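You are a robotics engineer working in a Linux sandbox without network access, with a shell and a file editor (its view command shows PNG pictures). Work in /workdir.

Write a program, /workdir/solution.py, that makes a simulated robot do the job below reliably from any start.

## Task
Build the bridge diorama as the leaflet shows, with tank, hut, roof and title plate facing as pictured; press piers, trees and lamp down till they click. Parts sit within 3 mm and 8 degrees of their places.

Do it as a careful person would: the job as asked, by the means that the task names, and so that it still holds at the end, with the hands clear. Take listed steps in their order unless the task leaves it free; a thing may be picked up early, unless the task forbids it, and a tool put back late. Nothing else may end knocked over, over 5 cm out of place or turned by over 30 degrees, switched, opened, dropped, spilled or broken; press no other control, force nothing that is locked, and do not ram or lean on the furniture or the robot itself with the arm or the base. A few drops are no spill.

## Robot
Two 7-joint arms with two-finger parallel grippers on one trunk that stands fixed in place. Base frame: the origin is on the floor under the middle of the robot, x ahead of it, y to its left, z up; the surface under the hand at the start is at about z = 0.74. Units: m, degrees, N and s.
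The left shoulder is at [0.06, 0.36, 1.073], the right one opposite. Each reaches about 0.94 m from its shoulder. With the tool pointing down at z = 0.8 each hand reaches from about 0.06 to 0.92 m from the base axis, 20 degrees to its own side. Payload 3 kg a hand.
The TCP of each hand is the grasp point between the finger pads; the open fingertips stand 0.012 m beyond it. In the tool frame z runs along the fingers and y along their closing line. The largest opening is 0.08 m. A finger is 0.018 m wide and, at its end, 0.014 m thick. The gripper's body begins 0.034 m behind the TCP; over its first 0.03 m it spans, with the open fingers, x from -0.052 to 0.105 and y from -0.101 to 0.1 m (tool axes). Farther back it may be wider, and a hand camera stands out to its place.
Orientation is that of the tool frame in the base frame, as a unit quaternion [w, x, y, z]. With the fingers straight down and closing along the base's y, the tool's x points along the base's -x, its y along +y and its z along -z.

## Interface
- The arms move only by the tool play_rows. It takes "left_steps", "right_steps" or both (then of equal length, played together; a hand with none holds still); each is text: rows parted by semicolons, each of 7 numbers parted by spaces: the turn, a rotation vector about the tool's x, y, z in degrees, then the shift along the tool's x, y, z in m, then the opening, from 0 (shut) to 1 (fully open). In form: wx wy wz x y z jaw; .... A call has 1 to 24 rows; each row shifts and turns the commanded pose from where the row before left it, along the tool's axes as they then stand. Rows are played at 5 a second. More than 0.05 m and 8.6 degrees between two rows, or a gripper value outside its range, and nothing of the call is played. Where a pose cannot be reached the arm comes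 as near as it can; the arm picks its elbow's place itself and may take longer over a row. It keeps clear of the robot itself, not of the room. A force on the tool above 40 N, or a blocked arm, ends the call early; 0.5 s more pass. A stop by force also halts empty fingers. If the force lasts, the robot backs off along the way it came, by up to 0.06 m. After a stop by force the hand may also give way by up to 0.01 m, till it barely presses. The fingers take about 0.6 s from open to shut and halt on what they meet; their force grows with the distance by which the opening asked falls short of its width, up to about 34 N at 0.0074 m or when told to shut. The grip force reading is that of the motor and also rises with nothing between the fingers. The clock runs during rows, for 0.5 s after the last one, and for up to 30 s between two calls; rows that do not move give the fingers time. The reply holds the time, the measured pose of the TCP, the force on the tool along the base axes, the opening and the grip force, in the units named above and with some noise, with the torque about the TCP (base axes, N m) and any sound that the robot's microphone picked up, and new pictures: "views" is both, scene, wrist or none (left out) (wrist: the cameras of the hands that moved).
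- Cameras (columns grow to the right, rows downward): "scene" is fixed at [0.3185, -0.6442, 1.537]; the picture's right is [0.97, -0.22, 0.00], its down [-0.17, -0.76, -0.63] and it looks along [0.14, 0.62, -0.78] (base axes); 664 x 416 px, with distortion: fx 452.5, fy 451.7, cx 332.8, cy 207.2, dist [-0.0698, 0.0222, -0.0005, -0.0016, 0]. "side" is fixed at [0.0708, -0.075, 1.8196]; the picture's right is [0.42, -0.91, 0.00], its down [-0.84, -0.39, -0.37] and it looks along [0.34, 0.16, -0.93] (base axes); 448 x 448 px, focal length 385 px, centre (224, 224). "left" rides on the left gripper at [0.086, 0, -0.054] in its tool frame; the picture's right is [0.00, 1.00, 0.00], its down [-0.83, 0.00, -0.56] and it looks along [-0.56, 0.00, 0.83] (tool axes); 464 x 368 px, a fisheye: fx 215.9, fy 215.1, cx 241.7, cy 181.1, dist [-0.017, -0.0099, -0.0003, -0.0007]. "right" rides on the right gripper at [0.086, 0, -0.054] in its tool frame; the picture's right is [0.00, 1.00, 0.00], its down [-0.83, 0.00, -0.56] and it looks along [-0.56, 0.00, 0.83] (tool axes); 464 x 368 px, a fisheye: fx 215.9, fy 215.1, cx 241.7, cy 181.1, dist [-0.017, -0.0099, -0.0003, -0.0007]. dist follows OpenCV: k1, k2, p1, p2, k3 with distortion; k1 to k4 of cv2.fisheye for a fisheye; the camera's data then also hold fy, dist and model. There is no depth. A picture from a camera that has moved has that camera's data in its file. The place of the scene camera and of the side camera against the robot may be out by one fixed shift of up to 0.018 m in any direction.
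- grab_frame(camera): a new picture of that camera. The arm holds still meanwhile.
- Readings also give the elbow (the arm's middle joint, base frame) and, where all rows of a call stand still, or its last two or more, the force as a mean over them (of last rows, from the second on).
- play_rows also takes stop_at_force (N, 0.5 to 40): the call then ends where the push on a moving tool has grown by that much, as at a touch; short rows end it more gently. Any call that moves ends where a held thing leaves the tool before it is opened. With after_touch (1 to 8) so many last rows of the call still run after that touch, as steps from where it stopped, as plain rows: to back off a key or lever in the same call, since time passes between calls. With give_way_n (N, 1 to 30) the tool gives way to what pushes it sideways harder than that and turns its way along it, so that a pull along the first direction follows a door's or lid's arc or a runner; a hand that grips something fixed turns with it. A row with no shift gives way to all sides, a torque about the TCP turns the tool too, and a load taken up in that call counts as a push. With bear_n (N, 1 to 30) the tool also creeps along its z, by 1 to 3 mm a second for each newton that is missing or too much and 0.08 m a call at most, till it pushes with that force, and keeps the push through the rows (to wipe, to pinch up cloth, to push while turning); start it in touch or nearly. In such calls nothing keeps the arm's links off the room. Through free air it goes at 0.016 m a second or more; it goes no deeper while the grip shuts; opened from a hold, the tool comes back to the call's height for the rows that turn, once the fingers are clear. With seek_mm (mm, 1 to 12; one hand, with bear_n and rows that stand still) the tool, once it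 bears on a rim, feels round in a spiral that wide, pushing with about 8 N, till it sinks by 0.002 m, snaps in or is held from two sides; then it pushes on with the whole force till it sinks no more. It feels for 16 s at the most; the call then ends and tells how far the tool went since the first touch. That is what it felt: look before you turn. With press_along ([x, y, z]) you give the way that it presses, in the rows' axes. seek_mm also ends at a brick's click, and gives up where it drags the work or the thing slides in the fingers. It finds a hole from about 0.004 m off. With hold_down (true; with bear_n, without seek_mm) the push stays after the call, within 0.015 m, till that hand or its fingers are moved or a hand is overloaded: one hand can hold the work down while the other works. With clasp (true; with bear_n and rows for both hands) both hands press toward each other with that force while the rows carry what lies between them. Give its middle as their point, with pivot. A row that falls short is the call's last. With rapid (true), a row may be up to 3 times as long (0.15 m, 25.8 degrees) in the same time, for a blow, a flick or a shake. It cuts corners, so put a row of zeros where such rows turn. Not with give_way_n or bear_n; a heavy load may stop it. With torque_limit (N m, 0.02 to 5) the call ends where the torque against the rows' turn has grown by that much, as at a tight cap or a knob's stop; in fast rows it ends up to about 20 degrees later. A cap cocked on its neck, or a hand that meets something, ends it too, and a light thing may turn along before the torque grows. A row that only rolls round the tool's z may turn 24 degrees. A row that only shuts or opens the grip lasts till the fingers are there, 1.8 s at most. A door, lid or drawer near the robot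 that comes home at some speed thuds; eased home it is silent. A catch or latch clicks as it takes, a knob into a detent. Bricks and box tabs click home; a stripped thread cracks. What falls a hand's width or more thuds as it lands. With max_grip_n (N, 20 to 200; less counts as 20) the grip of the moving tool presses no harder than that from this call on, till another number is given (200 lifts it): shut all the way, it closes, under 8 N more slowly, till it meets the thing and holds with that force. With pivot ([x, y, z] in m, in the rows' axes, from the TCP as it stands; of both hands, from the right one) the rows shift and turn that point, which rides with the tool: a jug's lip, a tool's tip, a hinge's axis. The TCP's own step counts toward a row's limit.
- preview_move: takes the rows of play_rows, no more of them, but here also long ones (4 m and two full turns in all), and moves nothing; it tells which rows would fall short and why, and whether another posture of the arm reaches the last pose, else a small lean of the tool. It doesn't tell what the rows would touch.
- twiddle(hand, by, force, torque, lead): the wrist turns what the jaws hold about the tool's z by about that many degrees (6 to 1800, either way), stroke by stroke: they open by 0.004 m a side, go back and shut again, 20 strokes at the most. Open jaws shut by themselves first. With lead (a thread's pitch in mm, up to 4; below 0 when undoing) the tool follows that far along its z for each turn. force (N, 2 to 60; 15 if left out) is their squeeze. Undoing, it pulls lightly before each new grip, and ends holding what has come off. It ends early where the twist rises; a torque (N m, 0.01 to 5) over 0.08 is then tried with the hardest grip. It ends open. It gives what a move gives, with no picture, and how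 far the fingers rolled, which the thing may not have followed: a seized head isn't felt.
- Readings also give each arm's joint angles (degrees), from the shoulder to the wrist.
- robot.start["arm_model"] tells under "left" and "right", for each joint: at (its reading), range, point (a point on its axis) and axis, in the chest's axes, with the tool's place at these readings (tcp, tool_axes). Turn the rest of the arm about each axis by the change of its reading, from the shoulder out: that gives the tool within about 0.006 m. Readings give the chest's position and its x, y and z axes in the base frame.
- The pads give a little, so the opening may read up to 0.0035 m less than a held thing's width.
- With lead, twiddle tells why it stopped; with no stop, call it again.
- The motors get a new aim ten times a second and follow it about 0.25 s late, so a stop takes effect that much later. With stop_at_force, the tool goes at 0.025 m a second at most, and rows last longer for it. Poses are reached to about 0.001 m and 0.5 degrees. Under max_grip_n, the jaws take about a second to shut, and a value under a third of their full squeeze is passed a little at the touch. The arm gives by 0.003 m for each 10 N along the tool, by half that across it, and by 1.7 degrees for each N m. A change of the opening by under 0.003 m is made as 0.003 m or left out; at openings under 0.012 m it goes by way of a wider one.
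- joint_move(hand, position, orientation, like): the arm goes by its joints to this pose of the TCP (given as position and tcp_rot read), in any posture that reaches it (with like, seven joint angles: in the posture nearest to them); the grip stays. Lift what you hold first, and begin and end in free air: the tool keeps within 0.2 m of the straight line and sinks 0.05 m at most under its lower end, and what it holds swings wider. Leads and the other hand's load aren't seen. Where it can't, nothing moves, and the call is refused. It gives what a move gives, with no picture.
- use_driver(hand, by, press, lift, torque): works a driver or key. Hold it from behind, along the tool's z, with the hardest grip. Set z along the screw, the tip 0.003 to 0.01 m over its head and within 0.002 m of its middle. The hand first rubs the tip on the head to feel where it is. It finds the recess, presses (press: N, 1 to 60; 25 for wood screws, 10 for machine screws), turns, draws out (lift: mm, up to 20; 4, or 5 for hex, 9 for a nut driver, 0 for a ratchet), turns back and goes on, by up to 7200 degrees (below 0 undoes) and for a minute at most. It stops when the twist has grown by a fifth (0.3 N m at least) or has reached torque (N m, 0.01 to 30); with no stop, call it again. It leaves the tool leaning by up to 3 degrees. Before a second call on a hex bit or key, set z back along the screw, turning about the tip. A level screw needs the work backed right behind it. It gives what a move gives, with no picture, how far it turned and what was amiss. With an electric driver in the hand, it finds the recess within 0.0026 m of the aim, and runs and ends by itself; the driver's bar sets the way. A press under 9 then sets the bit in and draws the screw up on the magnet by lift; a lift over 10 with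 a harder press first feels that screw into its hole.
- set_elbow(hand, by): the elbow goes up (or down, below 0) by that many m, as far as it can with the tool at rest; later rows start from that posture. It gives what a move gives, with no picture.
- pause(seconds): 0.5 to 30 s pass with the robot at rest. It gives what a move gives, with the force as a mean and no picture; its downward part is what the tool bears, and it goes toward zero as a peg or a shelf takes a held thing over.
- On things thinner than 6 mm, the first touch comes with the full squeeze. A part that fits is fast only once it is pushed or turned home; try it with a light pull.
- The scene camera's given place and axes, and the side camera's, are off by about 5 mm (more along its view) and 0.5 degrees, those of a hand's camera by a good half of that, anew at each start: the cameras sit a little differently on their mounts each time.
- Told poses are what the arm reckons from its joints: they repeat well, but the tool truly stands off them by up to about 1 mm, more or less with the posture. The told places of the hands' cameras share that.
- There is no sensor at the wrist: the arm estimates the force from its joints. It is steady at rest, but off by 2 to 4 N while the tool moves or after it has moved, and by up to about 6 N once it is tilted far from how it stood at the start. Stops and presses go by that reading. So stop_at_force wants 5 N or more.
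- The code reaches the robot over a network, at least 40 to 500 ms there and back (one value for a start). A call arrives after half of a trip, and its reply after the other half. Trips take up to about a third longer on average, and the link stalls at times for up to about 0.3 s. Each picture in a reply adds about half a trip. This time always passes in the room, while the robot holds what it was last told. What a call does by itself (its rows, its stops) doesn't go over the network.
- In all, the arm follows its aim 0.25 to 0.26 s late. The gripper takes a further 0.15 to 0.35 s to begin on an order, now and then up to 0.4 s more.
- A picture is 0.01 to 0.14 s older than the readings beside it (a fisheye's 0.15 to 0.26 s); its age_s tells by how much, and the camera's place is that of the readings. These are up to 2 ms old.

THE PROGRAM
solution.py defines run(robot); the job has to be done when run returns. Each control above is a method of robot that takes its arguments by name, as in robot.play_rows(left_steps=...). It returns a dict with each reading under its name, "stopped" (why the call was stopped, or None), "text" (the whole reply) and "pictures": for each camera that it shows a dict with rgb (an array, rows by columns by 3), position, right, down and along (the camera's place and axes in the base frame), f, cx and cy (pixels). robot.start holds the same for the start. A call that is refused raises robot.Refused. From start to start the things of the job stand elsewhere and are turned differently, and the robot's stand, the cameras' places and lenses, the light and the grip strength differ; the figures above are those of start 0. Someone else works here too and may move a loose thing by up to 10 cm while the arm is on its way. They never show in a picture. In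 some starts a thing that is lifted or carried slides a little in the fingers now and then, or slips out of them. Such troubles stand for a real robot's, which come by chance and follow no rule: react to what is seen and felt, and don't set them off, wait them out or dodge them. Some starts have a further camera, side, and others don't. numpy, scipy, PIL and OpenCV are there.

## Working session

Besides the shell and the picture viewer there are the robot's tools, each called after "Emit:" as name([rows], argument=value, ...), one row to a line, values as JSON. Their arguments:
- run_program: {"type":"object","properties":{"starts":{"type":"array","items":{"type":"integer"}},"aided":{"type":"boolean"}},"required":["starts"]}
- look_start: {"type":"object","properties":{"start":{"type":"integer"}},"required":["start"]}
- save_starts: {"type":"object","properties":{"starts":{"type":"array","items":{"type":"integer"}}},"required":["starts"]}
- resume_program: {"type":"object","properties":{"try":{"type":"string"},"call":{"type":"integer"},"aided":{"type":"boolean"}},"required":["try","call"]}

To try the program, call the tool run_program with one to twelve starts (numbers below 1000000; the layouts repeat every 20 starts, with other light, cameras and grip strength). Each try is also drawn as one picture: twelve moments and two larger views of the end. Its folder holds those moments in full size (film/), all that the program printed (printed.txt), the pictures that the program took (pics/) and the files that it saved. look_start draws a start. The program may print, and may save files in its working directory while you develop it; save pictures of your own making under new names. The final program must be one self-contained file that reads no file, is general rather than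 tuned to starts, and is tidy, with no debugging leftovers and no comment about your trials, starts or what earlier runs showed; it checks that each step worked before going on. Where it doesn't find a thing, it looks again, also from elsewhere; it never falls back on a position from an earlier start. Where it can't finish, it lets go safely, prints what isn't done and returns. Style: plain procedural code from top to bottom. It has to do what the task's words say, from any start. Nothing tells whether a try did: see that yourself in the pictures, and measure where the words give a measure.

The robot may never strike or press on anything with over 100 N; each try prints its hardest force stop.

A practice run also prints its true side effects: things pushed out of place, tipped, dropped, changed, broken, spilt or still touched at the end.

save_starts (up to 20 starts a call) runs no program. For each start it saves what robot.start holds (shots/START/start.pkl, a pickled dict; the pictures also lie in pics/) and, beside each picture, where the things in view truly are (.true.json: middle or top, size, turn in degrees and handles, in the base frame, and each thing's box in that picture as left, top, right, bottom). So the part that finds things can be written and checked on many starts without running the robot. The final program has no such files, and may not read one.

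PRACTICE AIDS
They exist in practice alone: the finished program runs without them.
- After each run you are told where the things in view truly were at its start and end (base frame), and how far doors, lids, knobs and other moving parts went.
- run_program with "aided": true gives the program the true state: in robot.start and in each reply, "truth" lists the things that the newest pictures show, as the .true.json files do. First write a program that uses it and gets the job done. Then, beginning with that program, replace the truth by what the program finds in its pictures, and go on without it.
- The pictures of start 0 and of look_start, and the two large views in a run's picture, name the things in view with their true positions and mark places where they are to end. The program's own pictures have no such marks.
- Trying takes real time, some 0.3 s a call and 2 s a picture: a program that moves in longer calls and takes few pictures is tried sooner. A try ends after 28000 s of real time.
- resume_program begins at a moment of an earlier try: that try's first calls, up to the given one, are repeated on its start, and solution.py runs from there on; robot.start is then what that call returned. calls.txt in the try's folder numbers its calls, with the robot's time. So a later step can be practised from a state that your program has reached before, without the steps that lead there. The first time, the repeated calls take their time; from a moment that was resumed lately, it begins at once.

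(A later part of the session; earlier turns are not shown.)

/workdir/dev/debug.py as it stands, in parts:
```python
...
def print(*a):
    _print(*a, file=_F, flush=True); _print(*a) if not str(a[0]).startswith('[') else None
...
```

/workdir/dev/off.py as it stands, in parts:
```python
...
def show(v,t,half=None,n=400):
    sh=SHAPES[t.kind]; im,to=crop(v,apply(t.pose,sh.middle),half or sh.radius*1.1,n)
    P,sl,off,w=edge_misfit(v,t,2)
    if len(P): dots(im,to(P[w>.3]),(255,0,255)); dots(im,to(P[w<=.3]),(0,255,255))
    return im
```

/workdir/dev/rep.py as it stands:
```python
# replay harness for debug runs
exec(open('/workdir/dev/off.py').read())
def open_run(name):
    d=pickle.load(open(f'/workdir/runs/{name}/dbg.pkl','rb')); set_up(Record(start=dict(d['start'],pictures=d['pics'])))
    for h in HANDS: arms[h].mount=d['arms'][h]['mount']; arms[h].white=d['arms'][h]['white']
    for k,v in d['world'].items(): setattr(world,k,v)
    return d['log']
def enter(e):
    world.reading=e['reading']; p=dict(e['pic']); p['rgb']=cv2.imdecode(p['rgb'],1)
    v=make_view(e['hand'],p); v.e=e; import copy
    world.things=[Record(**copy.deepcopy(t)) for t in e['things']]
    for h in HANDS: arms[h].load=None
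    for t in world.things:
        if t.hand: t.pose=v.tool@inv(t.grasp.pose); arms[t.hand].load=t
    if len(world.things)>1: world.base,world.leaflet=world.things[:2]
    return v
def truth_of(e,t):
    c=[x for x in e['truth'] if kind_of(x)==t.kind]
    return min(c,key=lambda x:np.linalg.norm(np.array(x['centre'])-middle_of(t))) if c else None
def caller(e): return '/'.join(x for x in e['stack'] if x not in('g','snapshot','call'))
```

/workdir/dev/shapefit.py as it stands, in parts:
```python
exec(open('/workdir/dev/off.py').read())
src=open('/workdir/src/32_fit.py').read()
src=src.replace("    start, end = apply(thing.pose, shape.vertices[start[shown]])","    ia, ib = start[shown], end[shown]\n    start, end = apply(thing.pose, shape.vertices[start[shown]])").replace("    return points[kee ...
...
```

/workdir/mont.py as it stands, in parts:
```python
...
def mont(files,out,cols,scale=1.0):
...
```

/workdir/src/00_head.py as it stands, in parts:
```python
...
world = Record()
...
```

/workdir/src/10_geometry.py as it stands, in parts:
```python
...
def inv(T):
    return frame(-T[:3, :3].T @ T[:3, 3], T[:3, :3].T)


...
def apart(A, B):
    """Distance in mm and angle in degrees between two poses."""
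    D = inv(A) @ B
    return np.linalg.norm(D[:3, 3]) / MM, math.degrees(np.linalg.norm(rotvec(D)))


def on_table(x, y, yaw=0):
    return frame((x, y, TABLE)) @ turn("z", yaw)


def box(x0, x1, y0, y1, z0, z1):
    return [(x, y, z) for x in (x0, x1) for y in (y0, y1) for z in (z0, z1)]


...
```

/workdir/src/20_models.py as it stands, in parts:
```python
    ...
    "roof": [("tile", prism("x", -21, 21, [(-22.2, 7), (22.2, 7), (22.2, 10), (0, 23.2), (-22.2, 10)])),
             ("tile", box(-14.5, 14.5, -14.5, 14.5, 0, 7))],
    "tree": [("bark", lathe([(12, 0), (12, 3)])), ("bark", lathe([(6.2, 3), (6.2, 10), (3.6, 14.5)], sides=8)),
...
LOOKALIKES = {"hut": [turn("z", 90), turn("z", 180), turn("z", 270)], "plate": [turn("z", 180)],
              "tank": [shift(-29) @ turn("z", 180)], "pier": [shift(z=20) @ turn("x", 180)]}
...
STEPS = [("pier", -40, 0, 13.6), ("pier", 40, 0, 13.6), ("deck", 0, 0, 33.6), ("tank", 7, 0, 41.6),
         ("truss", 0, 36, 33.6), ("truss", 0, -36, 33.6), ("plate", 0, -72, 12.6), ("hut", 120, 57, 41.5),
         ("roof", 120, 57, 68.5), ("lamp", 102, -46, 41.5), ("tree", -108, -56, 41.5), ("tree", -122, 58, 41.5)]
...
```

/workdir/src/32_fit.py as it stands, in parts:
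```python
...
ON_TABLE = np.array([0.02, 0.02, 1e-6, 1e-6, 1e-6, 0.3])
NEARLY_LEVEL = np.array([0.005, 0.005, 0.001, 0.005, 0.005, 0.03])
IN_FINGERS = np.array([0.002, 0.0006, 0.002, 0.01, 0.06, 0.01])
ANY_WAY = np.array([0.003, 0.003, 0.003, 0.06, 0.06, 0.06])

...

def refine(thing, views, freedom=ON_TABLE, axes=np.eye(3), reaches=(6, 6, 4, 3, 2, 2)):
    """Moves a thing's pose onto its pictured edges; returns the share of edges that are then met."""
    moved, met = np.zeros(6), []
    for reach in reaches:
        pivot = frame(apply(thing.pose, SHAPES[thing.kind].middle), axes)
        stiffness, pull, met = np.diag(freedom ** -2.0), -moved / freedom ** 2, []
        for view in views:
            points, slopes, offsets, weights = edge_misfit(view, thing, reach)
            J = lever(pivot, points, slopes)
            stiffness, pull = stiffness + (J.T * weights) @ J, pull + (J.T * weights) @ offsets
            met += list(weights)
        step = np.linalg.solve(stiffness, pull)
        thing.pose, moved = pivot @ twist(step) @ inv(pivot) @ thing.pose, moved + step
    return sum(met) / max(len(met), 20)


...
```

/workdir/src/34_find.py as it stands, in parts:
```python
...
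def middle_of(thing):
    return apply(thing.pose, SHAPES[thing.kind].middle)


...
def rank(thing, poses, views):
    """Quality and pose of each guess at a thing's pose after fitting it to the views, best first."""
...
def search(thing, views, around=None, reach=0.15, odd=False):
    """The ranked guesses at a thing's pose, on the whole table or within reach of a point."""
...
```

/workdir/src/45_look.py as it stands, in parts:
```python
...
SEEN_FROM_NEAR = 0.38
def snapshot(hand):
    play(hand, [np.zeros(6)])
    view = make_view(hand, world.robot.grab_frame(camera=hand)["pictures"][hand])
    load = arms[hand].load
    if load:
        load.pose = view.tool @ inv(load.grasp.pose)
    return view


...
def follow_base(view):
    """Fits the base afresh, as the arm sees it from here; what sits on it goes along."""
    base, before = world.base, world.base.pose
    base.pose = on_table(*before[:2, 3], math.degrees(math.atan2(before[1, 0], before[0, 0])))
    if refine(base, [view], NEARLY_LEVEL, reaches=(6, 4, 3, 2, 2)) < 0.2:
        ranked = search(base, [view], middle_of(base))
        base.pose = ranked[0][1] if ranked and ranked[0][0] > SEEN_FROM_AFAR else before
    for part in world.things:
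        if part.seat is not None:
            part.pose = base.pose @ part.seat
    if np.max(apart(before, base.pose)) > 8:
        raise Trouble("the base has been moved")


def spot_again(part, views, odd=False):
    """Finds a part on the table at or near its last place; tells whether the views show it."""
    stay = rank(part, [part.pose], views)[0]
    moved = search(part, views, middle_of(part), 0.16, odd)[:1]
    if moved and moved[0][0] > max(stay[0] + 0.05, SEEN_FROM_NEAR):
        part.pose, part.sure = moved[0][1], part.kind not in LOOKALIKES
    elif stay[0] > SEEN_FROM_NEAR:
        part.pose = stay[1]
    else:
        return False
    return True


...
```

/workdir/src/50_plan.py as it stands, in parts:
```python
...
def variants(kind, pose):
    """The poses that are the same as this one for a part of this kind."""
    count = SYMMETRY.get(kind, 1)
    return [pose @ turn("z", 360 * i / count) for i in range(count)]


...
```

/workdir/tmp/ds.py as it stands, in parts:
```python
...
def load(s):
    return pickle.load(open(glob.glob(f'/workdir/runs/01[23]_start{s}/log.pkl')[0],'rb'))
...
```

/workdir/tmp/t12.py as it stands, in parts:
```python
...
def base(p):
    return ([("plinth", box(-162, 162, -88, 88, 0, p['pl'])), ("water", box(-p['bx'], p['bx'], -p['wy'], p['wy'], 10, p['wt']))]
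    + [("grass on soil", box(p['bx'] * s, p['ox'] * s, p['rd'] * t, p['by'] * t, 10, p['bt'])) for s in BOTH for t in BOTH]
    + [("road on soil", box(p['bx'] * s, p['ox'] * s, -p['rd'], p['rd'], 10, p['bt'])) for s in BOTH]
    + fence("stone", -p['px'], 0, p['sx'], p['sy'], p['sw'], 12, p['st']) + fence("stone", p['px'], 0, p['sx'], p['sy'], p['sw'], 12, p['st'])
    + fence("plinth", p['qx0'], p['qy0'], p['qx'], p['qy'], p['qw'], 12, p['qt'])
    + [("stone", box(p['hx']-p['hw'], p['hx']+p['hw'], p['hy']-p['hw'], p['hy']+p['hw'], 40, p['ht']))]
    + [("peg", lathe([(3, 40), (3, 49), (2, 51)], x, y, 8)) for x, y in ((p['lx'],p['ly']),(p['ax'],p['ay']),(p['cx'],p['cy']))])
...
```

View /workdir/tmp/a.png

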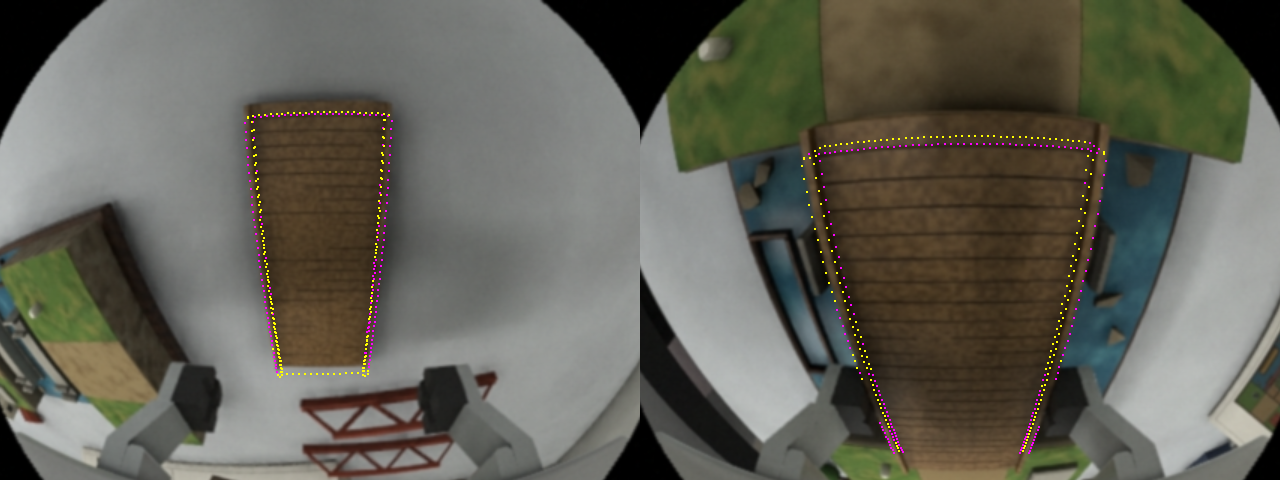

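```bash
cd /workdir && cat > tmp/t37.py <<'E'
exec(open('/workdir/dev/rep.py').read())
log=open_run('015_start0'); vs=[enter(log[n-1]) for n in(84,85,86)]
t=[t for t in world.things if t.kind=='roof'][0]; x=truth_of(vs[0].e,t); print(x)
for q,p in search(t,vs,middle_of(t),.16,True)[:8]: print(round(q,2),middle_of(Record(kind='roof',pose=p))*1000,math.degrees(math.acos(min(1,p[2,2]))))
t.pose=search(t,vs,middle_of(t),.16,True)[0][1]
ims=[show(v,t,.05,300) for v in vs]
mont(ims,'/workdir/tmp/a.png',3,1)
E
python3 tmp/t37.py
```

```text
{'name': 'hut roof', 'centre': [0.6, 0.018, 0.75], 'size': [0.042, 0.044, 0.023], 'yaw': 28.0, 'tilt': 149, 'foot_top_z': [0.729, 0.771]}
0.32 [600.    18.31 750.06] 149.00000000327742
0.32 [600.    18.31 750.06] 149.00000000315435
0.26 [601.75  16.48 751.6 ] 8.537736462515939e-07
0.26 [601.75  16.48 751.6 ] 8.537736462515939e-07
0.26 [598.97  18.88 751.6 ] 0.0
0.26 [598.97  18.88 751.6 ] 0.0
0.26 [601.75  16.47 751.6 ] 0.0
0.26 [601.75  16.47 751.6 ] 0.0
```

View /workdir/tmp/a.png

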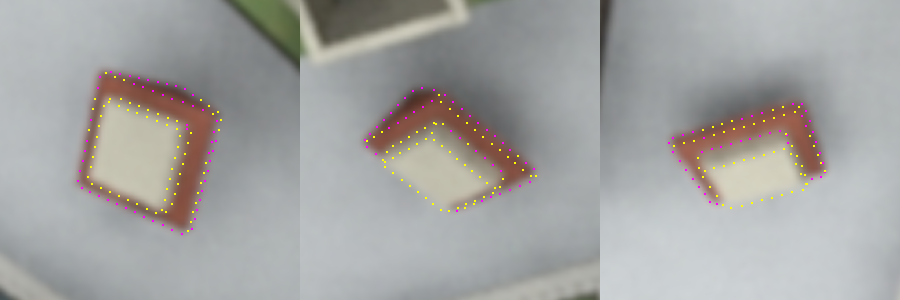

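```bash
cd /workdir
python3 - <<'E'
def sub(p,a,b):
    s=open(p).read(); assert a in s,(p,a); open(p,'w').write(s.replace(a,b))
sub('src/20_models.py','("tile", box(-14.5, 14.5, -14.5, 14.5, 0, 7))','("wall", box(-14.5, 14.5, -14.5, 14.5, 0, 7))')
sub('src/20_models.py','("plate", 0, -72, 12.6)','("plate", 0, -72, 13.1)')
sub('src/32_fit.py','''NEARLY_LEVEL = np.array([0.005, 0.005, 0.001, 0.005, 0.005, 0.03])
IN_FINGERS = np.array([0.002, 0.0006, 0.002, 0.01, 0.06, 0.01])
''','''IN_FINGERS = np.array([0.0003, 0.0015, 0.002, 0.005, 0.005, 0.01])
''')
sub('src/32_fit.py','reaches=(6, 6, 4, 3, 2, 2)):','reaches=(10, 8, 6, 4, 3, 2, 2)):')
sub('src/45_look.py','''    base.pose = on_table(*before[:2, 3], math.degrees(math.atan2(before[1, 0], before[0, 0])))
    if refine(base, [view], NEARLY_LEVEL, reaches=(6, 4, 3, 2, 2)) < 0.2:''','''    if refine(base, [view]) < 0.2:''')
sub('src/45_look.py','''    stay = rank(part, [part.pose], views)[0]
    moved = search(part, views, middle_of(part), 0.16, odd)[:1]
    if moved and moved[0][0] > max(stay[0] + 0.05, SEEN_FROM_NEAR):
        part.pose, part.sure = moved[0][1], part.kind not in LOOKALIKES
    elif stay[0] > SEEN_FROM_NEAR:
        part.pose = stay[1]
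    else:
        return False
    return True
''','''    def moved(pose):
        return min(max(apart(variant, part.pose)) for variant in variants(part.kind, pose)) > 10

    found = rank(part, [part.pose], views) + search(part, views, middle_of(part), 0.16, odd)[:3]
    quality, pose = max(found, key=lambda entry: entry[0] - 0.05 * moved(entry[1]))
    if quality > SEEN_FROM_NEAR:
        part.pose, part.sure = pose, part.kind not in LOOKALIKES or (part.sure and not moved(pose))
    return quality > SEEN_FROM_NEAR
''')
sub('src/45_look.py','inv(load.grasp.pose)','inv(load.held)')
sub('src/40_arm.py','inv(load.grasp.pose)','inv(load.held)')
E
cat tmp/t22.py; export OMP_NUM_THREADS=1 OPENBLAS_NUM_THREADS=1; python3 tmp/t22.py 11:pier 5:hut 2>&1 | cut -c1-200 | head -40
```

```text
__name__='x'; exec(open('/workdir/tmp/t20.py').read())
for arg in sys.argv[1:]:
  s,kind=arg.split(':'); surveyed(int(s))
  for k,*at in STEPS:
    goal=world.base.pose@shift(*at)
    part=min([t for t in world.things if t.kind==k and t.seat is None],key=lambda t:np.linalg.norm(middle_of(t)-goal[:3,3]))
    if k==kind: break
    part.pose=goal; part.seat=shift(*at)
  holds=list(product(HANDS,GRASPS[kind])); P=visits(part,variants(kind,part.pose),holds); F=visits(part,variants(kind,goal),[h for h in holds if h[1].final])
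  print(arg,middle_of(part),'goal',goal[:3,3],'picks',len(P),'finals',len(F))
  for name,pose in(('pick',part.pose),('goal',goal)):
    if len(P if name=='pick' else F): continue
    pts=obstacles(part); tree=cKDTree(pts)
    for gi,g in enumerate(GRASPS[kind]):
        for vi,V in enumerate(variants(kind,pose)[:2]):
            T=V@g.pose
            if table_room(T,g)<.004: continue
            o=f'  {name} g{gi} v{vi} z{T[:3,2]} x{T[:3,0]} room {hand_room(T,g,pts,np.outer(WAY,-T[:3,2])*MM)*1000:.1f} {hand_room(T,g,pts,np.outer(WAY,(0,0,1))*MM)*1000:.1f}'
            for h in HANDS:
                q,c=postures(h,[T]); qb,cb=inverse(h,(T@shift(z=-HOVER))[None],q,14,.03); qa,ca=inverse(h,(shift(z=HOVER)@T)[None],q,14,.03)
                if np.isfinite(c[0]): o+=f' | {h[0]} {c[0]:.1f} {cb[0]:.1f} {ca[0]:.1f} arm {arm_clearance(h,q,tree)[0]*1000:.0f}'
            if '|' in o: print(o)
11:pier [0.25 0.4  0.75] goal [0.46 0.19 0.75] picks 0 finals 36
  pick g10 v0 z[ 0.44  0.24 -0.87] x[0.76 0.42 0.5 ] room 18.5 18.5 | r 1.0 1.0 0.9 arm -103
  pick g11 v0 z[ 0.44  0.24 -0.87] x[-0.76 -0.42 -0.5 ] room 18.5 18.5 | r 1.0 1.0 0.9 arm -103
  pick g12 v0 z[ 0.44  0.24 -0.87] x[0.76 0.42 0.5 ] room 18.5 18.5 | r 1.0 1.0 0.9 arm -54
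  pick g13 v0 z[ 0.44  0.24 -0.87] x[-0.76 -0.42 -0.5 ] room 18.5 18.5 | r 1.0 1.0 0.9 arm -54
  pick g14 v0 z[-0.  0. -1.] x[-0.48  0.88  0.  ] room 16.3 16.3 | l 3.3 inf inf arm 1
  pick g15 v0 z[-0.  0. -1.] x[ 0.48 -0.88 -0.  ] room 15.2 15.2 | l 3.3 inf inf arm 1 | r 0.7 0.6 0.6 arm -47
  pick g18 v0 z[-0.18  0.33 -0.93] x[-0.45  0.81  0.37] room 10.5 10.5 | r 2.0 1.6 2.0 arm -23
  pick g19 v0 z[-0.18  0.33 -0.93] x[ 0.45 -0.81 -0.37] room 5.9 5.9 | l 3.0 inf inf arm 15 | r 0.6 0.5 0.5 arm -15
  pick g22 v0 z[-0.32  0.59 -0.74] x[-0.36  0.65  0.67] room 4.7 4.7 | l 1.3 1.0 inf arm 26 | r 0.8 0.8 0.7 arm -3
  pick g24 v0 z[-0.  0. -1.] x[-0.48  0.88  0.  ] room 18.5 18.5 | l 3.5 inf inf arm -13
  pick g25 v0 z[-0.  0. -1.] x[ 0.48 -0.88 -0.  ] room 18.5 18.5 | l 3.5 inf inf arm -13
  pick g29 v0 z[-0.18  0.33 -0.93] x[ 0.45 -0.81 -0.37] room 13.9 13.9 | l 2.8 inf 4.7 arm -5 | r 0.6 0.5 0.6 arm -38
  pick g32 v0 z[-0.32  0.59 -0.74] x[-0.36  0.65  0.67] room 14.3 14.3 | l 1.9 inf inf arm 3 | r 0.8 0.8 0.8 arm -27
  pick g34 v0 z[-0.  0. -1.] x[-0.48  0.88  0.  ] room 18.5 18.5 | l 3.0 inf inf arm 19
  pick g35 v0 z[-0.  0. -1.] x[ 0.48 -0.88 -0.  ] room 17.6 17.6 | l 3.0 inf inf arm 19 | r 0.6 0.5 0.5 arm -21
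  pick g38 v0 z[-0.18  0.33 -0.93] x[-0.45  0.81  0.37] room 5.1 5.1 | r 1.4 1.1 1.4 arm 0
  pick g39 v0 z[-0.18  0.33 -0.93] x[ 0.45 -0.81 -0.37] room 5.1 5.1 | r 0.5 0.5 0.5 arm 7
  pick g42 v0 z[-0.32  0.59 -0.74] x[-0.36  0.65  0.67] room -7.7 -7.7 | l 0.9 0.6 1.4 arm 29 | r 0.8 0.8 0.8 arm 21
5:hut [ 0.91 -0.14  0.76] goal [ 0.67 -0.02  0.78] picks 0 finals 31
  pick g38 v0 z[ 0.67  0.05 -0.74] x[0.74 0.06 0.67] room -26.5 -26.5 | r 0.5 0.2 0.2 arm 28
  pick g39 v0 z[ 0.67  0.05 -0.74] x[-0.74 -0.06 -0.67] room -26.5 -26.5 | r 0.6 0.2 0.2 arm 28
  pick g69 v0 z[ 0.55  0.38 -0.74] x[-0.61 -0.42 -0.67] room -5.6 -5.6 | r 0.8 0.3 0.3 arm 25
```

```bash
cd /workdir && wc -l src/*.py dev/*.py && cat mk.sh && cat src/00_head.py src/10_geometry.py src/20_models.py
```

```text
    25 src/00_head.py
   116 src/10_geometry.py
   115 src/20_models.py
    99 src/30_camera.py
    99 src/32_fit.py
   216 src/34_find.py
   261 src/40_arm.py
   158 src/45_look.py
   194 src/50_plan.py
   163 src/60_handle.py
    55 src/70_job.py
    58 dev/collect.py
    72 dev/debug.py
    20 dev/ex1.py
    47 dev/ex2.py
    30 dev/ex3.py
    24 dev/ex4.py
    24 dev/ex5.py
    19 dev/fake.py
    30 dev/kin0.py
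    56 dev/kin1.py
    53 dev/lib0.py
   102 dev/meas.py
    37 dev/mot0.py
    38 dev/mot1.py
    59 dev/off.py
    20 dev/rep.py
    59 dev/shapefit.py
  2249 total
#!/bin/bash
cd /workdir; if [ "$1" = final ]; then cat src/*.py > solution.py; else cat src/*.py dev/debug.py > solution.py; fi; python3 -m py_compile solution.py && python3 -m pyflakes solution.py 2>/dev/null | head
"""Builds the bridge diorama with two arms and their hand cameras."""
import math
from itertools import product
from types import SimpleNamespace as Record

import cv2
import numpy as np
from scipy import ndimage
from scipy.sparse.csgraph import dijkstra
from scipy.spatial import ConvexHull, cKDTree
from scipy.spatial.transform import Rotation

MM = 0.001
FAR = 9.0
TABLE = 0.74
HANDS = ("left", "right")
SIDE = {"left": 1, "right": -1}
DOWN = np.diag([-1.0, 1.0, -1.0, 1.0])

world = Record()
arms = {}


class Trouble(Exception):
    """A step did not go as planned."""

# ---------------------------------------------------------------- geometry

def unit(v):
    v = np.asarray(v, float)
    return v / np.linalg.norm(v, axis=-1, keepdims=True)


def frame(position=(0, 0, 0), axes=np.eye(3)):
    T = np.eye(4)
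    T[:3, :3], T[:3, 3] = axes, position
    return T


def shift(x=0, y=0, z=0):
    """A translation, given in mm."""
    return frame(np.array([x, y, z]) * MM)


def turn(axis, degrees):
    vector = np.eye(3)["xyz".index(axis)] * math.radians(degrees)
    return frame(axes=cv2.Rodrigues(vector)[0])


def twist(v):
    """The small motion with shift v[:3] and rotation vector v[3:]."""
    return frame(v[:3], cv2.Rodrigues(np.array(v[3:6], float))[0])


def inv(T):
    return frame(-T[:3, :3].T @ T[:3, 3], T[:3, :3].T)


def apply(T, points):
    return np.asarray(points) @ T[:3, :3].T + T[:3, 3]


def rotvec(T):
    skew = (T[..., (2, 0, 1), (1, 2, 0)] - T[..., (1, 2, 0), (2, 0, 1)]) / 2 + 1e-12
    sine = np.linalg.norm(skew, axis=-1, keepdims=True)
    return skew / sine * np.arctan2(sine, (T[..., (0, 1, 2), (0, 1, 2)].sum(-1, keepdims=True) - 1) / 2)


def apart(A, B):
    """Distance in mm and angle in degrees between two poses."""
    D = inv(A) @ B
    return np.linalg.norm(D[:3, 3]) / MM, math.degrees(np.linalg.norm(rotvec(D)))


def on_table(x, y, yaw=0):
    return frame((x, y, TABLE)) @ turn("z", yaw)


def box(x0, x1, y0, y1, z0, z1):
    return [(x, y, z) for x in (x0, x1) for y in (y0, y1) for z in (z0, z1)]


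def prism(axis, start, end, outline):
    """A convex outline drawn out along one axis."""
    return [np.insert(corner, "xyz".index(axis), at) for at in (start, end)
            for corner in np.array(outline, float)]


def lathe(outline, x=0, y=0, sides=16):
    """A convex outline of (radius, height) turned about an upright axis."""
    return [(x + r * math.cos(a), y + r * math.sin(a), z) for r, z in outline
            for a in np.arange(sides) * 2 * math.pi / sides]


def make_shape(solids, spacing=4):
    """Planes, edges and surface points of a union of convex (material, corners in mm)."""
    planes, first, edges, corners, skin = [], [], [], [], []
    for _, points in solids:
        points = np.array(points, float) * MM
        hull = ConvexHull(points)
        alike = np.abs(hull.equations[:, None] - hull.equations).max(2) < 1e-5
        kept, face = np.unique(alike.argmax(1), return_inverse=True)
        face, known = face + len(planes), sum(map(len, corners))
        for i, triangle in enumerate(hull.simplices):
            edges += [(*(np.delete(triangle, j) + known), face[i], face[other])
                      for j, other in enumerate(hull.neighbors[i]) if face[i] < face[other]]
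            a, b, c = points[triangle]
            n = int(np.ptp(points[triangle], axis=0).max() / (spacing * MM)) + 2
            s, t = np.tril_indices(n + 1)
            skin.append(a + np.outer(s - t, b - a) / n + np.outer(t, c - a) / n)
        first.append(len(planes))
        planes += list(hull.equations[kept])
        corners.append(points)
    skin = np.concatenate(skin)
    skin = skin[np.unique(np.round(skin / (0.7 * spacing * MM)), axis=0, return_index=True)[1]]
    planes, vertices = np.array(planes), np.concatenate(corners)
    owner = np.repeat(np.arange(len(first)), np.diff(first + [len(planes)]))
    materials = [solids[i][0].split()[0 if up > 0.9 else -1] for i, up in zip(owner, planes[:, 2])]
    return Record(normals=planes[:, :3], offsets=planes[:, 3], first=np.array(first), owner=owner,
                  edges=np.array(edges), vertices=vertices, solids=corners, skin=skin,
                  materials=np.array([MATERIALS.index(name) for name in materials]),
                  middle=(vertices.min(0) + vertices.max(0)) / 2,
                  radius=np.linalg.norm(np.ptp(vertices, axis=0)) / 2)


def outside(shape, points):
    """How far each point lies outside each solid of a shape, at least."""
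    return np.maximum.reduceat(points @ shape.normals.T + shape.offsets, shape.first, axis=1)


def cast(shape, origin, directions):
    """Range and face of the first hit of each ray on a shape; FAR and -1 for a miss."""
    slope = directions @ shape.normals.T
    slope[np.abs(slope) < 1e-9] = 1e-9
    crossing = -(shape.normals @ origin + shape.offsets) / slope
    entries = np.where(slope < 0, crossing, -FAR)
    enter = np.maximum.reduceat(entries, shape.first, axis=1)
    leave = np.minimum.reduceat(np.where(slope > 0, crossing, FAR), shape.first, axis=1)
    enter = np.where((enter < leave) & (enter > 0), enter, FAR)
    face = np.where(shape.owner == enter.argmin(1)[:, None], entries, -FAR).argmax(1)
    return enter.min(1), np.where(enter.min(1) < FAR, face, -1)

# ---------------------------------------------------------------- the kit

# Warmth, greenness and log brightness against the table; spread of hue and of brightness.
COLOURS = {
    "table": (0.0, 0.0, 0.0, 0.0, 0.25),
    "plinth": (0.115, -0.017, -1.4, 0.008, 0.3),
    "soil": (0.093, 0.017, -1.0, 0.006, 0.3),
    "water": (-0.185, 0.046, -0.6, 0.008, 0.35),
    "grass": (0.126, 0.152, -0.55, 0.012, 0.3),
    "road": (0.155, 0.022, -0.35, 0.002, 0.3),
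    "stone": (0.042, 0.01, -0.45, 0.002, 0.45),
    "lug": (0.042, 0.01, -0.7, 0.002, 0.45),
    "peg": (0.045, 0.02, -0.2, 0.012, 0.4),
    "wood": (0.198, 0.004, -0.65, 0.003, 0.35),
    "steel": (0.3, -0.112, -1.0, 0.004, 0.35),
    "olive": (0.089, 0.076, -1.05, 0.015, 0.35),
    "barrel": (0.07, 0.062, -0.65, 0.008, 0.3),
    "brass": (0.335, 0.072, -0.65, 0.006, 0.4),
    "wall": (0.067, 0.017, -0.65, 0.003, 0.55),
    "door": (-0.2, -0.021, -1.3, 0.006, 0.35),
    "glass": (-0.035, 0.003, -1.4, 0.008, 0.3),
    "tile": (0.33, -0.12, -0.8, 0.004, 0.35),
    "iron": (-0.005, 0.0, -1.35, 0.003, 0.22),
    "glow": (0.13, 0.035, -0.2, 0.006, 0.3),
    "bark": (0.128, -0.006, -1.35, 0.005, 0.35),
    "leaves": (0.077, 0.204, -1.0, 0.008, 0.35),
    "paper": (0.025, 0.01, -0.2, 0.005, 0.3),
    "ink": (0.06, 0.05, -1.1, 0.08, 0.2),
    "robot": (0.004, 0.006, -0.8, 0.003, 0.6),
}
MATERIALS = list(COLOURS)
PALETTE = np.array(list(COLOURS.values()), np.float32)
BOTH = (-1, 1)
PEGS = {"lamp": [(102, -46)], "tree": [(-108, -56), (-122, 58)]}


def fence(material, x, y, half_x, half_y, wall, z0, z1):
    """Four walls round a rectangle."""
    return ([(material, box(x + s * half_x, x + s * (half_x + wall), y - half_y - wall, y + half_y + wall, z0, z1))
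             for s in BOTH] +
            [(material, box(x - half_x - wall, x + half_x + wall, y + s * half_y, y + s * (half_y + wall), z0, z1))
             for s in BOTH])


def strut(x0, x1):
    return prism("y", -2, 2, [(x0 - 1.5, 5), (x0 + 1.5, 5), (x1 + 1.5, 31), (x1 - 1.5, 31)])


def printed(outline):
    """A picture on the leaflet's leaning face, given across it and up it."""
    return "ink", [(u, v / 2 - 96.5 - proud, v * 0.866) for u, v in outline for proud in (-1, 0.3)]


SOLIDS = {
    "leaflet": [("paper", prism("x", -210, 210, [(-96.5, 0), (56.5, 265), (60, 265), (96.5, 0)])),
                printed([(38, 10), (165, 10), (165, 78), (38, 78)]),
                printed([(-160, 30), (-67, 11), (-45, 43), (-58, 55), (-139, 71)])],
    "base": [("plinth", box(-162, 162, -88, 88, 0, 11)), ("water", box(-76, 76, -84, 84, 11, 12.3))]
    + [("grass on soil", box(76 * s, 158 * s, 28 * t, 84 * t, 11, 41.5)) for s in BOTH for t in BOTH]
    + [("road on soil", box(76 * s, 158 * s, -28, 28, 11, 41.5)) for s in BOTH]
    + fence("stone", -40, 0, 10.4, 44.4, 3.2, 12, 18) + fence("stone", 40, 0, 10.4, 44.4, 3.2, 12, 18)
    + fence("plinth", 0, -72, 38, 7.2, 3, 12, 16.3)
    + [("stone", box(106, 134, 43, 71, 41, 46.4))]
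    + [("peg", lathe([(3, 41), (3, 49), (2, 51)], x, y, 8)) for x, y in PEGS["lamp"] + PEGS["tree"]],
    "pier": [("stone", box(-10, 10, -44, 44, 0, 20))]
    + [("lug", box(-10, 10, a * s, b * s, 20, 26)) for s in BOTH for a, b in ((28.6, 31.6), (40.6, 44))],
    "deck": [("wood", box(-75, 75, -28, 28, 0, 8))] + [("wood", box(-75, 75, 25.3 * s, 28 * s, 8, 10.6)) for s in BOTH],
    "truss": [("steel", box(-75, 75, -4, 4, 0, 7)), ("steel", box(-52, 52, -2.5, 2.5, 29.2, 33.7))]
    + [("steel", strut(a * s, b * s)) for s in BOTH for a, b in ((73.5, 49), (24.5, 49), (24.5, 0))],
    "tank": [("olive", [(x, y * s, z) for s in BOTH for x, y, z in (
                 (-55, 23.6, 0), (23.7, 23.6, 0), (-66.4, 25, 13.6), (-64.3, 25, 19), (29.6, 25, 15.6),
                 (16.6, 25, 19), (37, 17.5, 13.8))]),
             ("olive", [(x, y * s, z) for s in BOTH for x, y, z in (
                 (-38, 13.6, 18), (-23, 19.4, 18), (-5.5, 18, 18), (5, 5, 18),
                 (-34, 12.6, 32.2), (-21, 16.2, 32.2), (-3.4, 15.2, 32.2), (6, 5.4, 32.2))]),
             ("barrel", box(0, 67, -1.05, 1.05, 26.7, 28.8))],
    "plate": [("brass", prism("x", -38, 38, [(7, 0), (-7, 0), (-7, 6), (-2, 18.7), (7, 18.7)]))],
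    "hut": fence("wall", 0, 0, 15, 15, 3, 0, 34)
    + [("door", box(-12, -1, -18.1, -17, 0, 26)), ("glass", box(4, 13, -18.1, -17, 14, 25))]
    + [("glass", box(17 * s, 18.1 * s, -7, 7, 14, 25)) for s in BOTH],
    "roof": [("tile", prism("x", -21, 21, [(-22.2, 7), (22.2, 7), (22.2, 10), (0, 23.2), (-22.2, 10)])),
             ("wall", box(-14.5, 14.5, -14.5, 14.5, 0, 7))],
    "tree": [("bark", lathe([(12, 0), (12, 3)])), ("bark", lathe([(6.2, 3), (6.2, 10), (3.6, 14.5)], sides=8)),
             ("bark", lathe([(3.6, 14.5), (3.6, 21)], sides=8)),
             ("leaves", lathe([(8.3, 21), (13.2, 27), (14, 35), (14, 53), (11.9, 63), (8.7, 71), (2.4, 79)], sides=12))],
    "lamp": [("iron", lathe([(10, 0), (10, 3)])), ("iron", lathe([(7, 3), (7, 15), (2.8, 19)], sides=12)),
             ("iron", lathe([(2.8, 19), (1.95, 52)], sides=8)), ("glow", lathe([(2.9, 52), (5.1, 62)], sides=12)),
             ("iron", lathe([(7.2, 62), (7.2, 62.6), (0.3, 67)], sides=12))],
    "finger": [("robot", box(-10.5, 10.5, -1, 16, -9, 13.5)), ("robot", box(-13, 13, 4, 28, -50, -6))],
}
SHAPES = {kind: make_shape(solids, {"leaflet": 10, "base": 5}.get(kind, 3)) for kind, solids in SOLIDS.items()}

# The materials that a thing is recognised by.
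LOOKS = {"base": "grass road water soil", "leaflet": "ink", "deck": "wood", "tank": "olive barrel", "roof": "tile",
         "truss": "steel", "plate": "brass", "tree": "leaves bark", "hut": "wall door glass",
         "pier": "stone lug", "lamp": "iron glow"}
FIXTURES = ("base", "leaflet")
UPRIGHT = np.eye(4)
SIDES = [turn("x", 90), turn("x", -90), turn("y", 90), turn("y", -90), turn("x", 180)]
# The ways that a thing usually rests on the table, and those that it may fall into.
USUAL_RESTS = {"pier": [UPRIGHT, turn("y", 90)], "tree": [UPRIGHT, turn("y", 88)], "lamp": [UPRIGHT, turn("y", 92.7)]}
ODD_RESTS = {"pier": [turn("x", 90), turn("x", 180)], "deck": [turn("x", 90), turn("x", 180)],
             "truss": [turn("x", 93), turn("x", 180)], "tank": SIDES[:2] + [turn("x", 180)], "hut": SIDES,
             "plate": SIDES + [turn("x", 111)], "roof": [turn("x", 149), turn("y", 90)]}
# Turns that leave a part the same, and those that leave it only nearly the same.
SYMMETRY = {"pier": 2, "deck": 2, "truss": 2, "roof": 2, "tree": 12, "lamp": 12}
LOOKALIKES = {"hut": [turn("z", 90), turn("z", 180), turn("z", 270)], "plate": [turn("z", 180)],
              "tank": [shift(-29) @ turn("z", 180)], "pier": [shift(z=20) @ turn("x", 180)]}

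# The leaflet's steps: each part with its place on the base (mm), facing as its model does.
STEPS = [("pier", -40, 0, 13.6), ("pier", 40, 0, 13.6), ("deck", 0, 0, 33.6), ("tank", 7, 0, 41.6),
         ("truss", 0, 36, 33.6), ("truss", 0, -36, 33.6), ("plate", 0, -72, 13.1), ("hut", 120, 57, 41.5),
         ("roof", 120, 57, 68.5), ("lamp", 102, -46, 41.5), ("tree", -108, -56, 41.5), ("tree", -122, 58, 41.5)]
CLICKING = ("pier", "tree", "lamp")
```

```bash
cd /workdir && cat src/30_camera.py src/32_fit.py
```

```text
# ---------------------------------------------------------------- pictures

def told_camera(picture):
    axes = np.array([picture["right"], picture["down"], picture["along"]]).T
    return frame(picture["position"], Rotation.from_matrix(axes).as_matrix())


def make_view(hand, picture):
    """A hand camera's picture with the tool pose that it was taken from."""
    tool = told_camera(picture) @ inv(arms[hand].told_mount)
    tool[:3, 3] = world.reading[hand + "_position"]
    angles = np.linspace(0, 1.5, 600)
    return Record(hand=hand, tool=tool, gap=world.reading[hand + "_finger_gap"] / MM,
                  rgb=cv2.GaussianBlur(picture["rgb"].astype(np.float32), (0, 0), 0.6), angles=angles,
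                  radii=angles * np.polyval([*picture["dist"][::-1], 1], angles ** 2),
                  focal=np.array([picture["f"], picture["fy"]]), centre=np.array([picture["cx"], picture["cy"]]))


def camera(view):
    return view.tool @ arms[view.hand].mount


def to_pixels(view, local):
    """Pixels of points given in the camera's axes."""
    across = np.hypot(local[..., 0], local[..., 1]) + 1e-12
    radius = np.interp(np.arctan2(across, local[..., 2]), view.angles, view.radii)
    return local[..., :2] * (radius / across)[..., None] * view.focal + view.centre


def project(view, points):
    return to_pixels(view, apply(inv(camera(view)), points))


def rays(view, pixels):
    flat = (pixels - view.centre) / view.focal
    radius = np.linalg.norm(flat, axis=-1, keepdims=True) + 1e-12
    angle = np.interp(radius, view.radii, view.angles)
    return np.concatenate([flat / radius * np.sin(angle), np.cos(angle)], -1) @ camera(view)[:3, :3].T


def on_level(view, directions, height=TABLE):
    """Where rays from the camera meet a level plane."""
    eye = camera(view)[:3, 3]
    return eye + unit(directions) * ((height - eye[2]) / np.minimum(unit(directions)[..., 2:], -0.05))


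def usable(view, pixels):
    """Whether pixels lie within the lens's circle and above the gripper's body."""
    u, v = pixels[..., 0], pixels[..., 1]
    return ((np.linalg.norm(pixels - view.centre, axis=-1) < 1.02 * view.focal[0]) & (v > 3)
            & (v < view.centre[1] + 0.56 * view.focal[1]) & (u > 3) & (u < view.rgb.shape[1] - 4))


def sample(image, pixels):
    return cv2.remap(image, pixels.astype(np.float32), None, cv2.INTER_LINEAR)


def tones(view, rgb):
    """Warmth, greenness and log brightness of colours, the table being plain white."""
    red, green, blue = np.moveaxis(rgb / arms[view.hand].white + 0.03, -1, 0)
    total = red + green + blue
    return (red - blue) / total, (2 * green - red - blue) / total / 1.7, np.log(total / 3)


def likeness(tone, material):
    """How much tones look like a material (an index, or one for each), from 0 to 1."""
    warmth, greenness, brightness, hue_spread, brightness_spread = np.moveaxis(PALETTE[material], -1, 0)
    strength = np.hypot(warmth, greenness) + 1e-6
    hue = np.arctan2(greenness, warmth)
    noise = 0.0035 * np.exp(-0.7 * tone[2]) + hue_spread
    along = (tone[0] * np.cos(hue) + tone[1] * np.sin(hue) - strength) / (noise + 0.14 * strength)
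    across = (tone[1] * np.cos(hue) - tone[0] * np.sin(hue)) / (noise + 0.03 * strength)
    misfit = along ** 2 + across ** 2 + ((tone[2] - brightness) / brightness_spread) ** 2
    return 1 / (1 + (misfit / 9) ** 3)


def fingers(view):
    return [Record(kind="finger", pose=view.tool @ turn("z", angle) @ shift(y=view.gap / 2)) for angle in (0, 180)]


def trace(view, pixels, things):
    """Range, material, surface normal and index of the thing (or -1) that each pixel should show."""
    eye, directions = camera(view)[:3, 3], rays(view, pixels)
    reach = np.linalg.norm(on_level(view, directions, TABLE - 2 * MM) - eye, axis=1)
    material, index = np.zeros(len(pixels), int), np.full(len(pixels), -1)
    normal = np.tile([0.0, 0.0, 1.0], (len(pixels), 1))
    for i, thing in enumerate(things):
        shape = SHAPES[thing.kind]
        off_line = np.linalg.norm(np.cross(directions, apply(thing.pose, shape.middle) - eye), axis=1)
        near = np.flatnonzero(off_line < shape.radius)
        if len(near):
            distance, face = cast(shape, apply(inv(thing.pose), eye), directions[near] @ thing.pose[:3, :3])
            first = (distance < reach[near]) & (face >= 0)
            near, face = near[first], face[first]
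            reach[near], index[near] = distance[first], i
            material[near] = shape.materials[face]
            normal[near] = shape.normals[face] @ thing.pose[:3, :3].T
    return reach, material, normal, index

# ---------------------------------------------------------------- fitting models to edges

# How far a fit may be expected to shift (m) and turn (rad) a thing, along and about three axes.
ON_TABLE = np.array([0.02, 0.02, 1e-6, 1e-6, 1e-6, 0.3])
IN_FINGERS = np.array([0.0003, 0.0015, 0.002, 0.005, 0.005, 0.01])
ANY_WAY = np.array([0.003, 0.003, 0.003, 0.06, 0.06, 0.06])


def scene_for(view, thing):
    """The thing, then the fingers and all else that may hide it or lie behind it."""
    rest = [other_thing for other_thing in world.things if other_thing.name != thing.name]
    return [thing] + fingers(view) + rest


def edge_points(view, thing):
    """Points on the thing's visible edges, their pixels and normals, and the materials on both sides."""
    shape, eye = SHAPES[thing.kind], camera(view)[:3, 3]
    facing = shape.normals @ apply(inv(thing.pose), eye) + shape.offsets > 0
    start, end, left, right = shape.edges.T
    sharp = (shape.normals[left] * shape.normals[right]).sum(1) < 0.65
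    shown = (facing[left] != facing[right]) | (facing[left] & sharp)
    start, end = apply(thing.pose, shape.vertices[start[shown]]), apply(thing.pose, shape.vertices[end[shown]])
    spacing = 2 + 25 * shape.radius
    counts = np.round(np.linalg.norm(project(view, start) - project(view, end), axis=1) / spacing).astype(int)
    edge = np.repeat(np.arange(len(counts)), counts)
    share = (np.arange(len(edge)) - (np.cumsum(counts) - counts)[edge] + 0.5) / counts[edge]
    points = start[edge] + (end - start)[edge] * share[:, None]
    pixels = project(view, points)
    normals = unit(project(view, points + (end - start)[edge] * 1e-3) - pixels)[:, ::-1] * (-1, 1)
    probes = pixels + normals * np.array([0, -0.3, 0.3])[:, None, None]
    reach, material, surface, _ = (np.array(np.split(found, 3)) for found in
                                   trace(view, probes.reshape(-1, 2), scene_for(view, thing)))
    real = ((material[1] != material[2]) | ((surface[1] * surface[2]).sum(1) < 0.65)
            | (np.abs(reach[1] - reach[2]) > 4 * MM))
    keep = real & usable(view, pixels) & (reach[0] > np.linalg.norm(points - eye, axis=1) - 0.3 * MM)
    return points[keep], pixels[keep], normals[keep], material[1:, keep]


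def edge_misfit(view, thing, reach):
    """Edge points, how their pixels follow them, how far off the pictured edges lie and how surely."""
    points, pixels, normals, sides = edge_points(view, thing)
    if not len(points):
        return points, points, np.zeros(0), np.zeros(0)
    steps = np.arange(-2 * reach - 4, 2 * reach + 5) / 2
    lines = pixels[:, None] + normals[:, None] * steps[:, None]
    rgb = 1 + sum(sample(view.rgb, lines + side * normals[:, None, ::-1] * (-1, 1)) for side in (-1, 0, 1)) / 3
    light = (rgb / arms[view.hand].white) ** 1.8
    change = ndimage.gaussian_filter1d(light / light.mean((1, 2), keepdims=True), 1.2, axis=1, order=1)
    contrast = np.sqrt(change.mean(2) ** 2 + 9 * change.var(2))
    tone = tones(view, rgb)
    before, after = likeness(tone, sides[0][:, None]), likeness(tone, sides[1][:, None])
    fitting = (0.2 + before[:, :-8]) * (0.2 + after[:, 8:]) / 1.44
    reverse = (0.2 + after[:, :-8]) * (0.2 + before[:, 8:]) / 1.44
    fitting = fitting * np.minimum(1, 0.2 + fitting / reverse)
    low, middle, high = contrast[:, 3:-5], contrast[:, 4:-4], contrast[:, 5:-3]
    sure = ((middle >= low) & (middle > high)) * np.sqrt(fitting) * middle ** 2 / (middle ** 2 + 0.033 ** 2)
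    best = np.arange(len(points)), (sure * np.exp(-(steps[4:-4] / reach) ** 2)).argmax(1)
    offsets = steps[4:-4][best[1]] + ((high - low) / np.maximum(2 * middle - low - high, 1e-9))[best].clip(-1, 1) / 4
    slopes = np.stack([((project(view, points + axis) - pixels) * normals).sum(1) for axis in np.eye(3) * 1e-5], 1)
    return points, slopes / 1e-5, offsets, sure[best] / (1 + (offsets / (0.35 * reach)) ** 2)


def lever(pivot, points, slopes):
    """How edge pixels follow the shifts and turns of a frame that carries the points."""
    return np.c_[slopes @ pivot[:3, :3], np.cross(points - pivot[:3, 3], slopes) @ pivot[:3, :3]]


def refine(thing, views, freedom=ON_TABLE, axes=np.eye(3), reaches=(10, 8, 6, 4, 3, 2, 2)):
    """Moves a thing's pose onto its pictured edges; returns the share of edges that are then met."""
    moved, met = np.zeros(6), []
    for reach in reaches:
        pivot = frame(apply(thing.pose, SHAPES[thing.kind].middle), axes)
        stiffness, pull, met = np.diag(freedom ** -2.0), -moved / freedom ** 2, []
        for view in views:
            points, slopes, offsets, weights = edge_misfit(view, thing, reach)
            J = lever(pivot, points, slopes)
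            stiffness, pull = stiffness + (J.T * weights) @ J, pull + (J.T * weights) @ offsets
            met += list(weights)
        step = np.linalg.solve(stiffness, pull)
        thing.pose, moved = pivot @ twist(step) @ inv(pivot) @ thing.pose, moved + step
    return sum(met) / max(len(met), 20)


def calibrate(base, views):
    """Fits the base's pose together with the places of the cameras on the hands."""
    freedom = np.r_[ON_TABLE, np.tile(np.repeat([0.004, 0.006], 3), 2)]
    moved = np.zeros(18)
    for reach in (10, 10, 8, 6, 4, 3, 2, 2, 2):
        stiffness, pull = np.diag(freedom ** -2.0), -moved / freedom ** 2
        for view in views:
            points, slopes, offsets, weights = edge_misfit(view, base, reach)
            by_camera = -lever(camera(view), points, slopes)
            J = np.hstack([lever(base.pose, points, slopes)] + [by_camera * (view.hand == hand) for hand in HANDS])
            stiffness, pull = stiffness + (J.T * weights) @ J, pull + (J.T * weights) @ offsets
        step = np.linalg.solve(stiffness, pull)
        base.pose, moved = base.pose @ twist(step[:6]), moved + step
        for hand, change in zip(HANDS, step[6:].reshape(2, 6)):
            arms[hand].mount = arms[hand].mount @ twist(change)
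```

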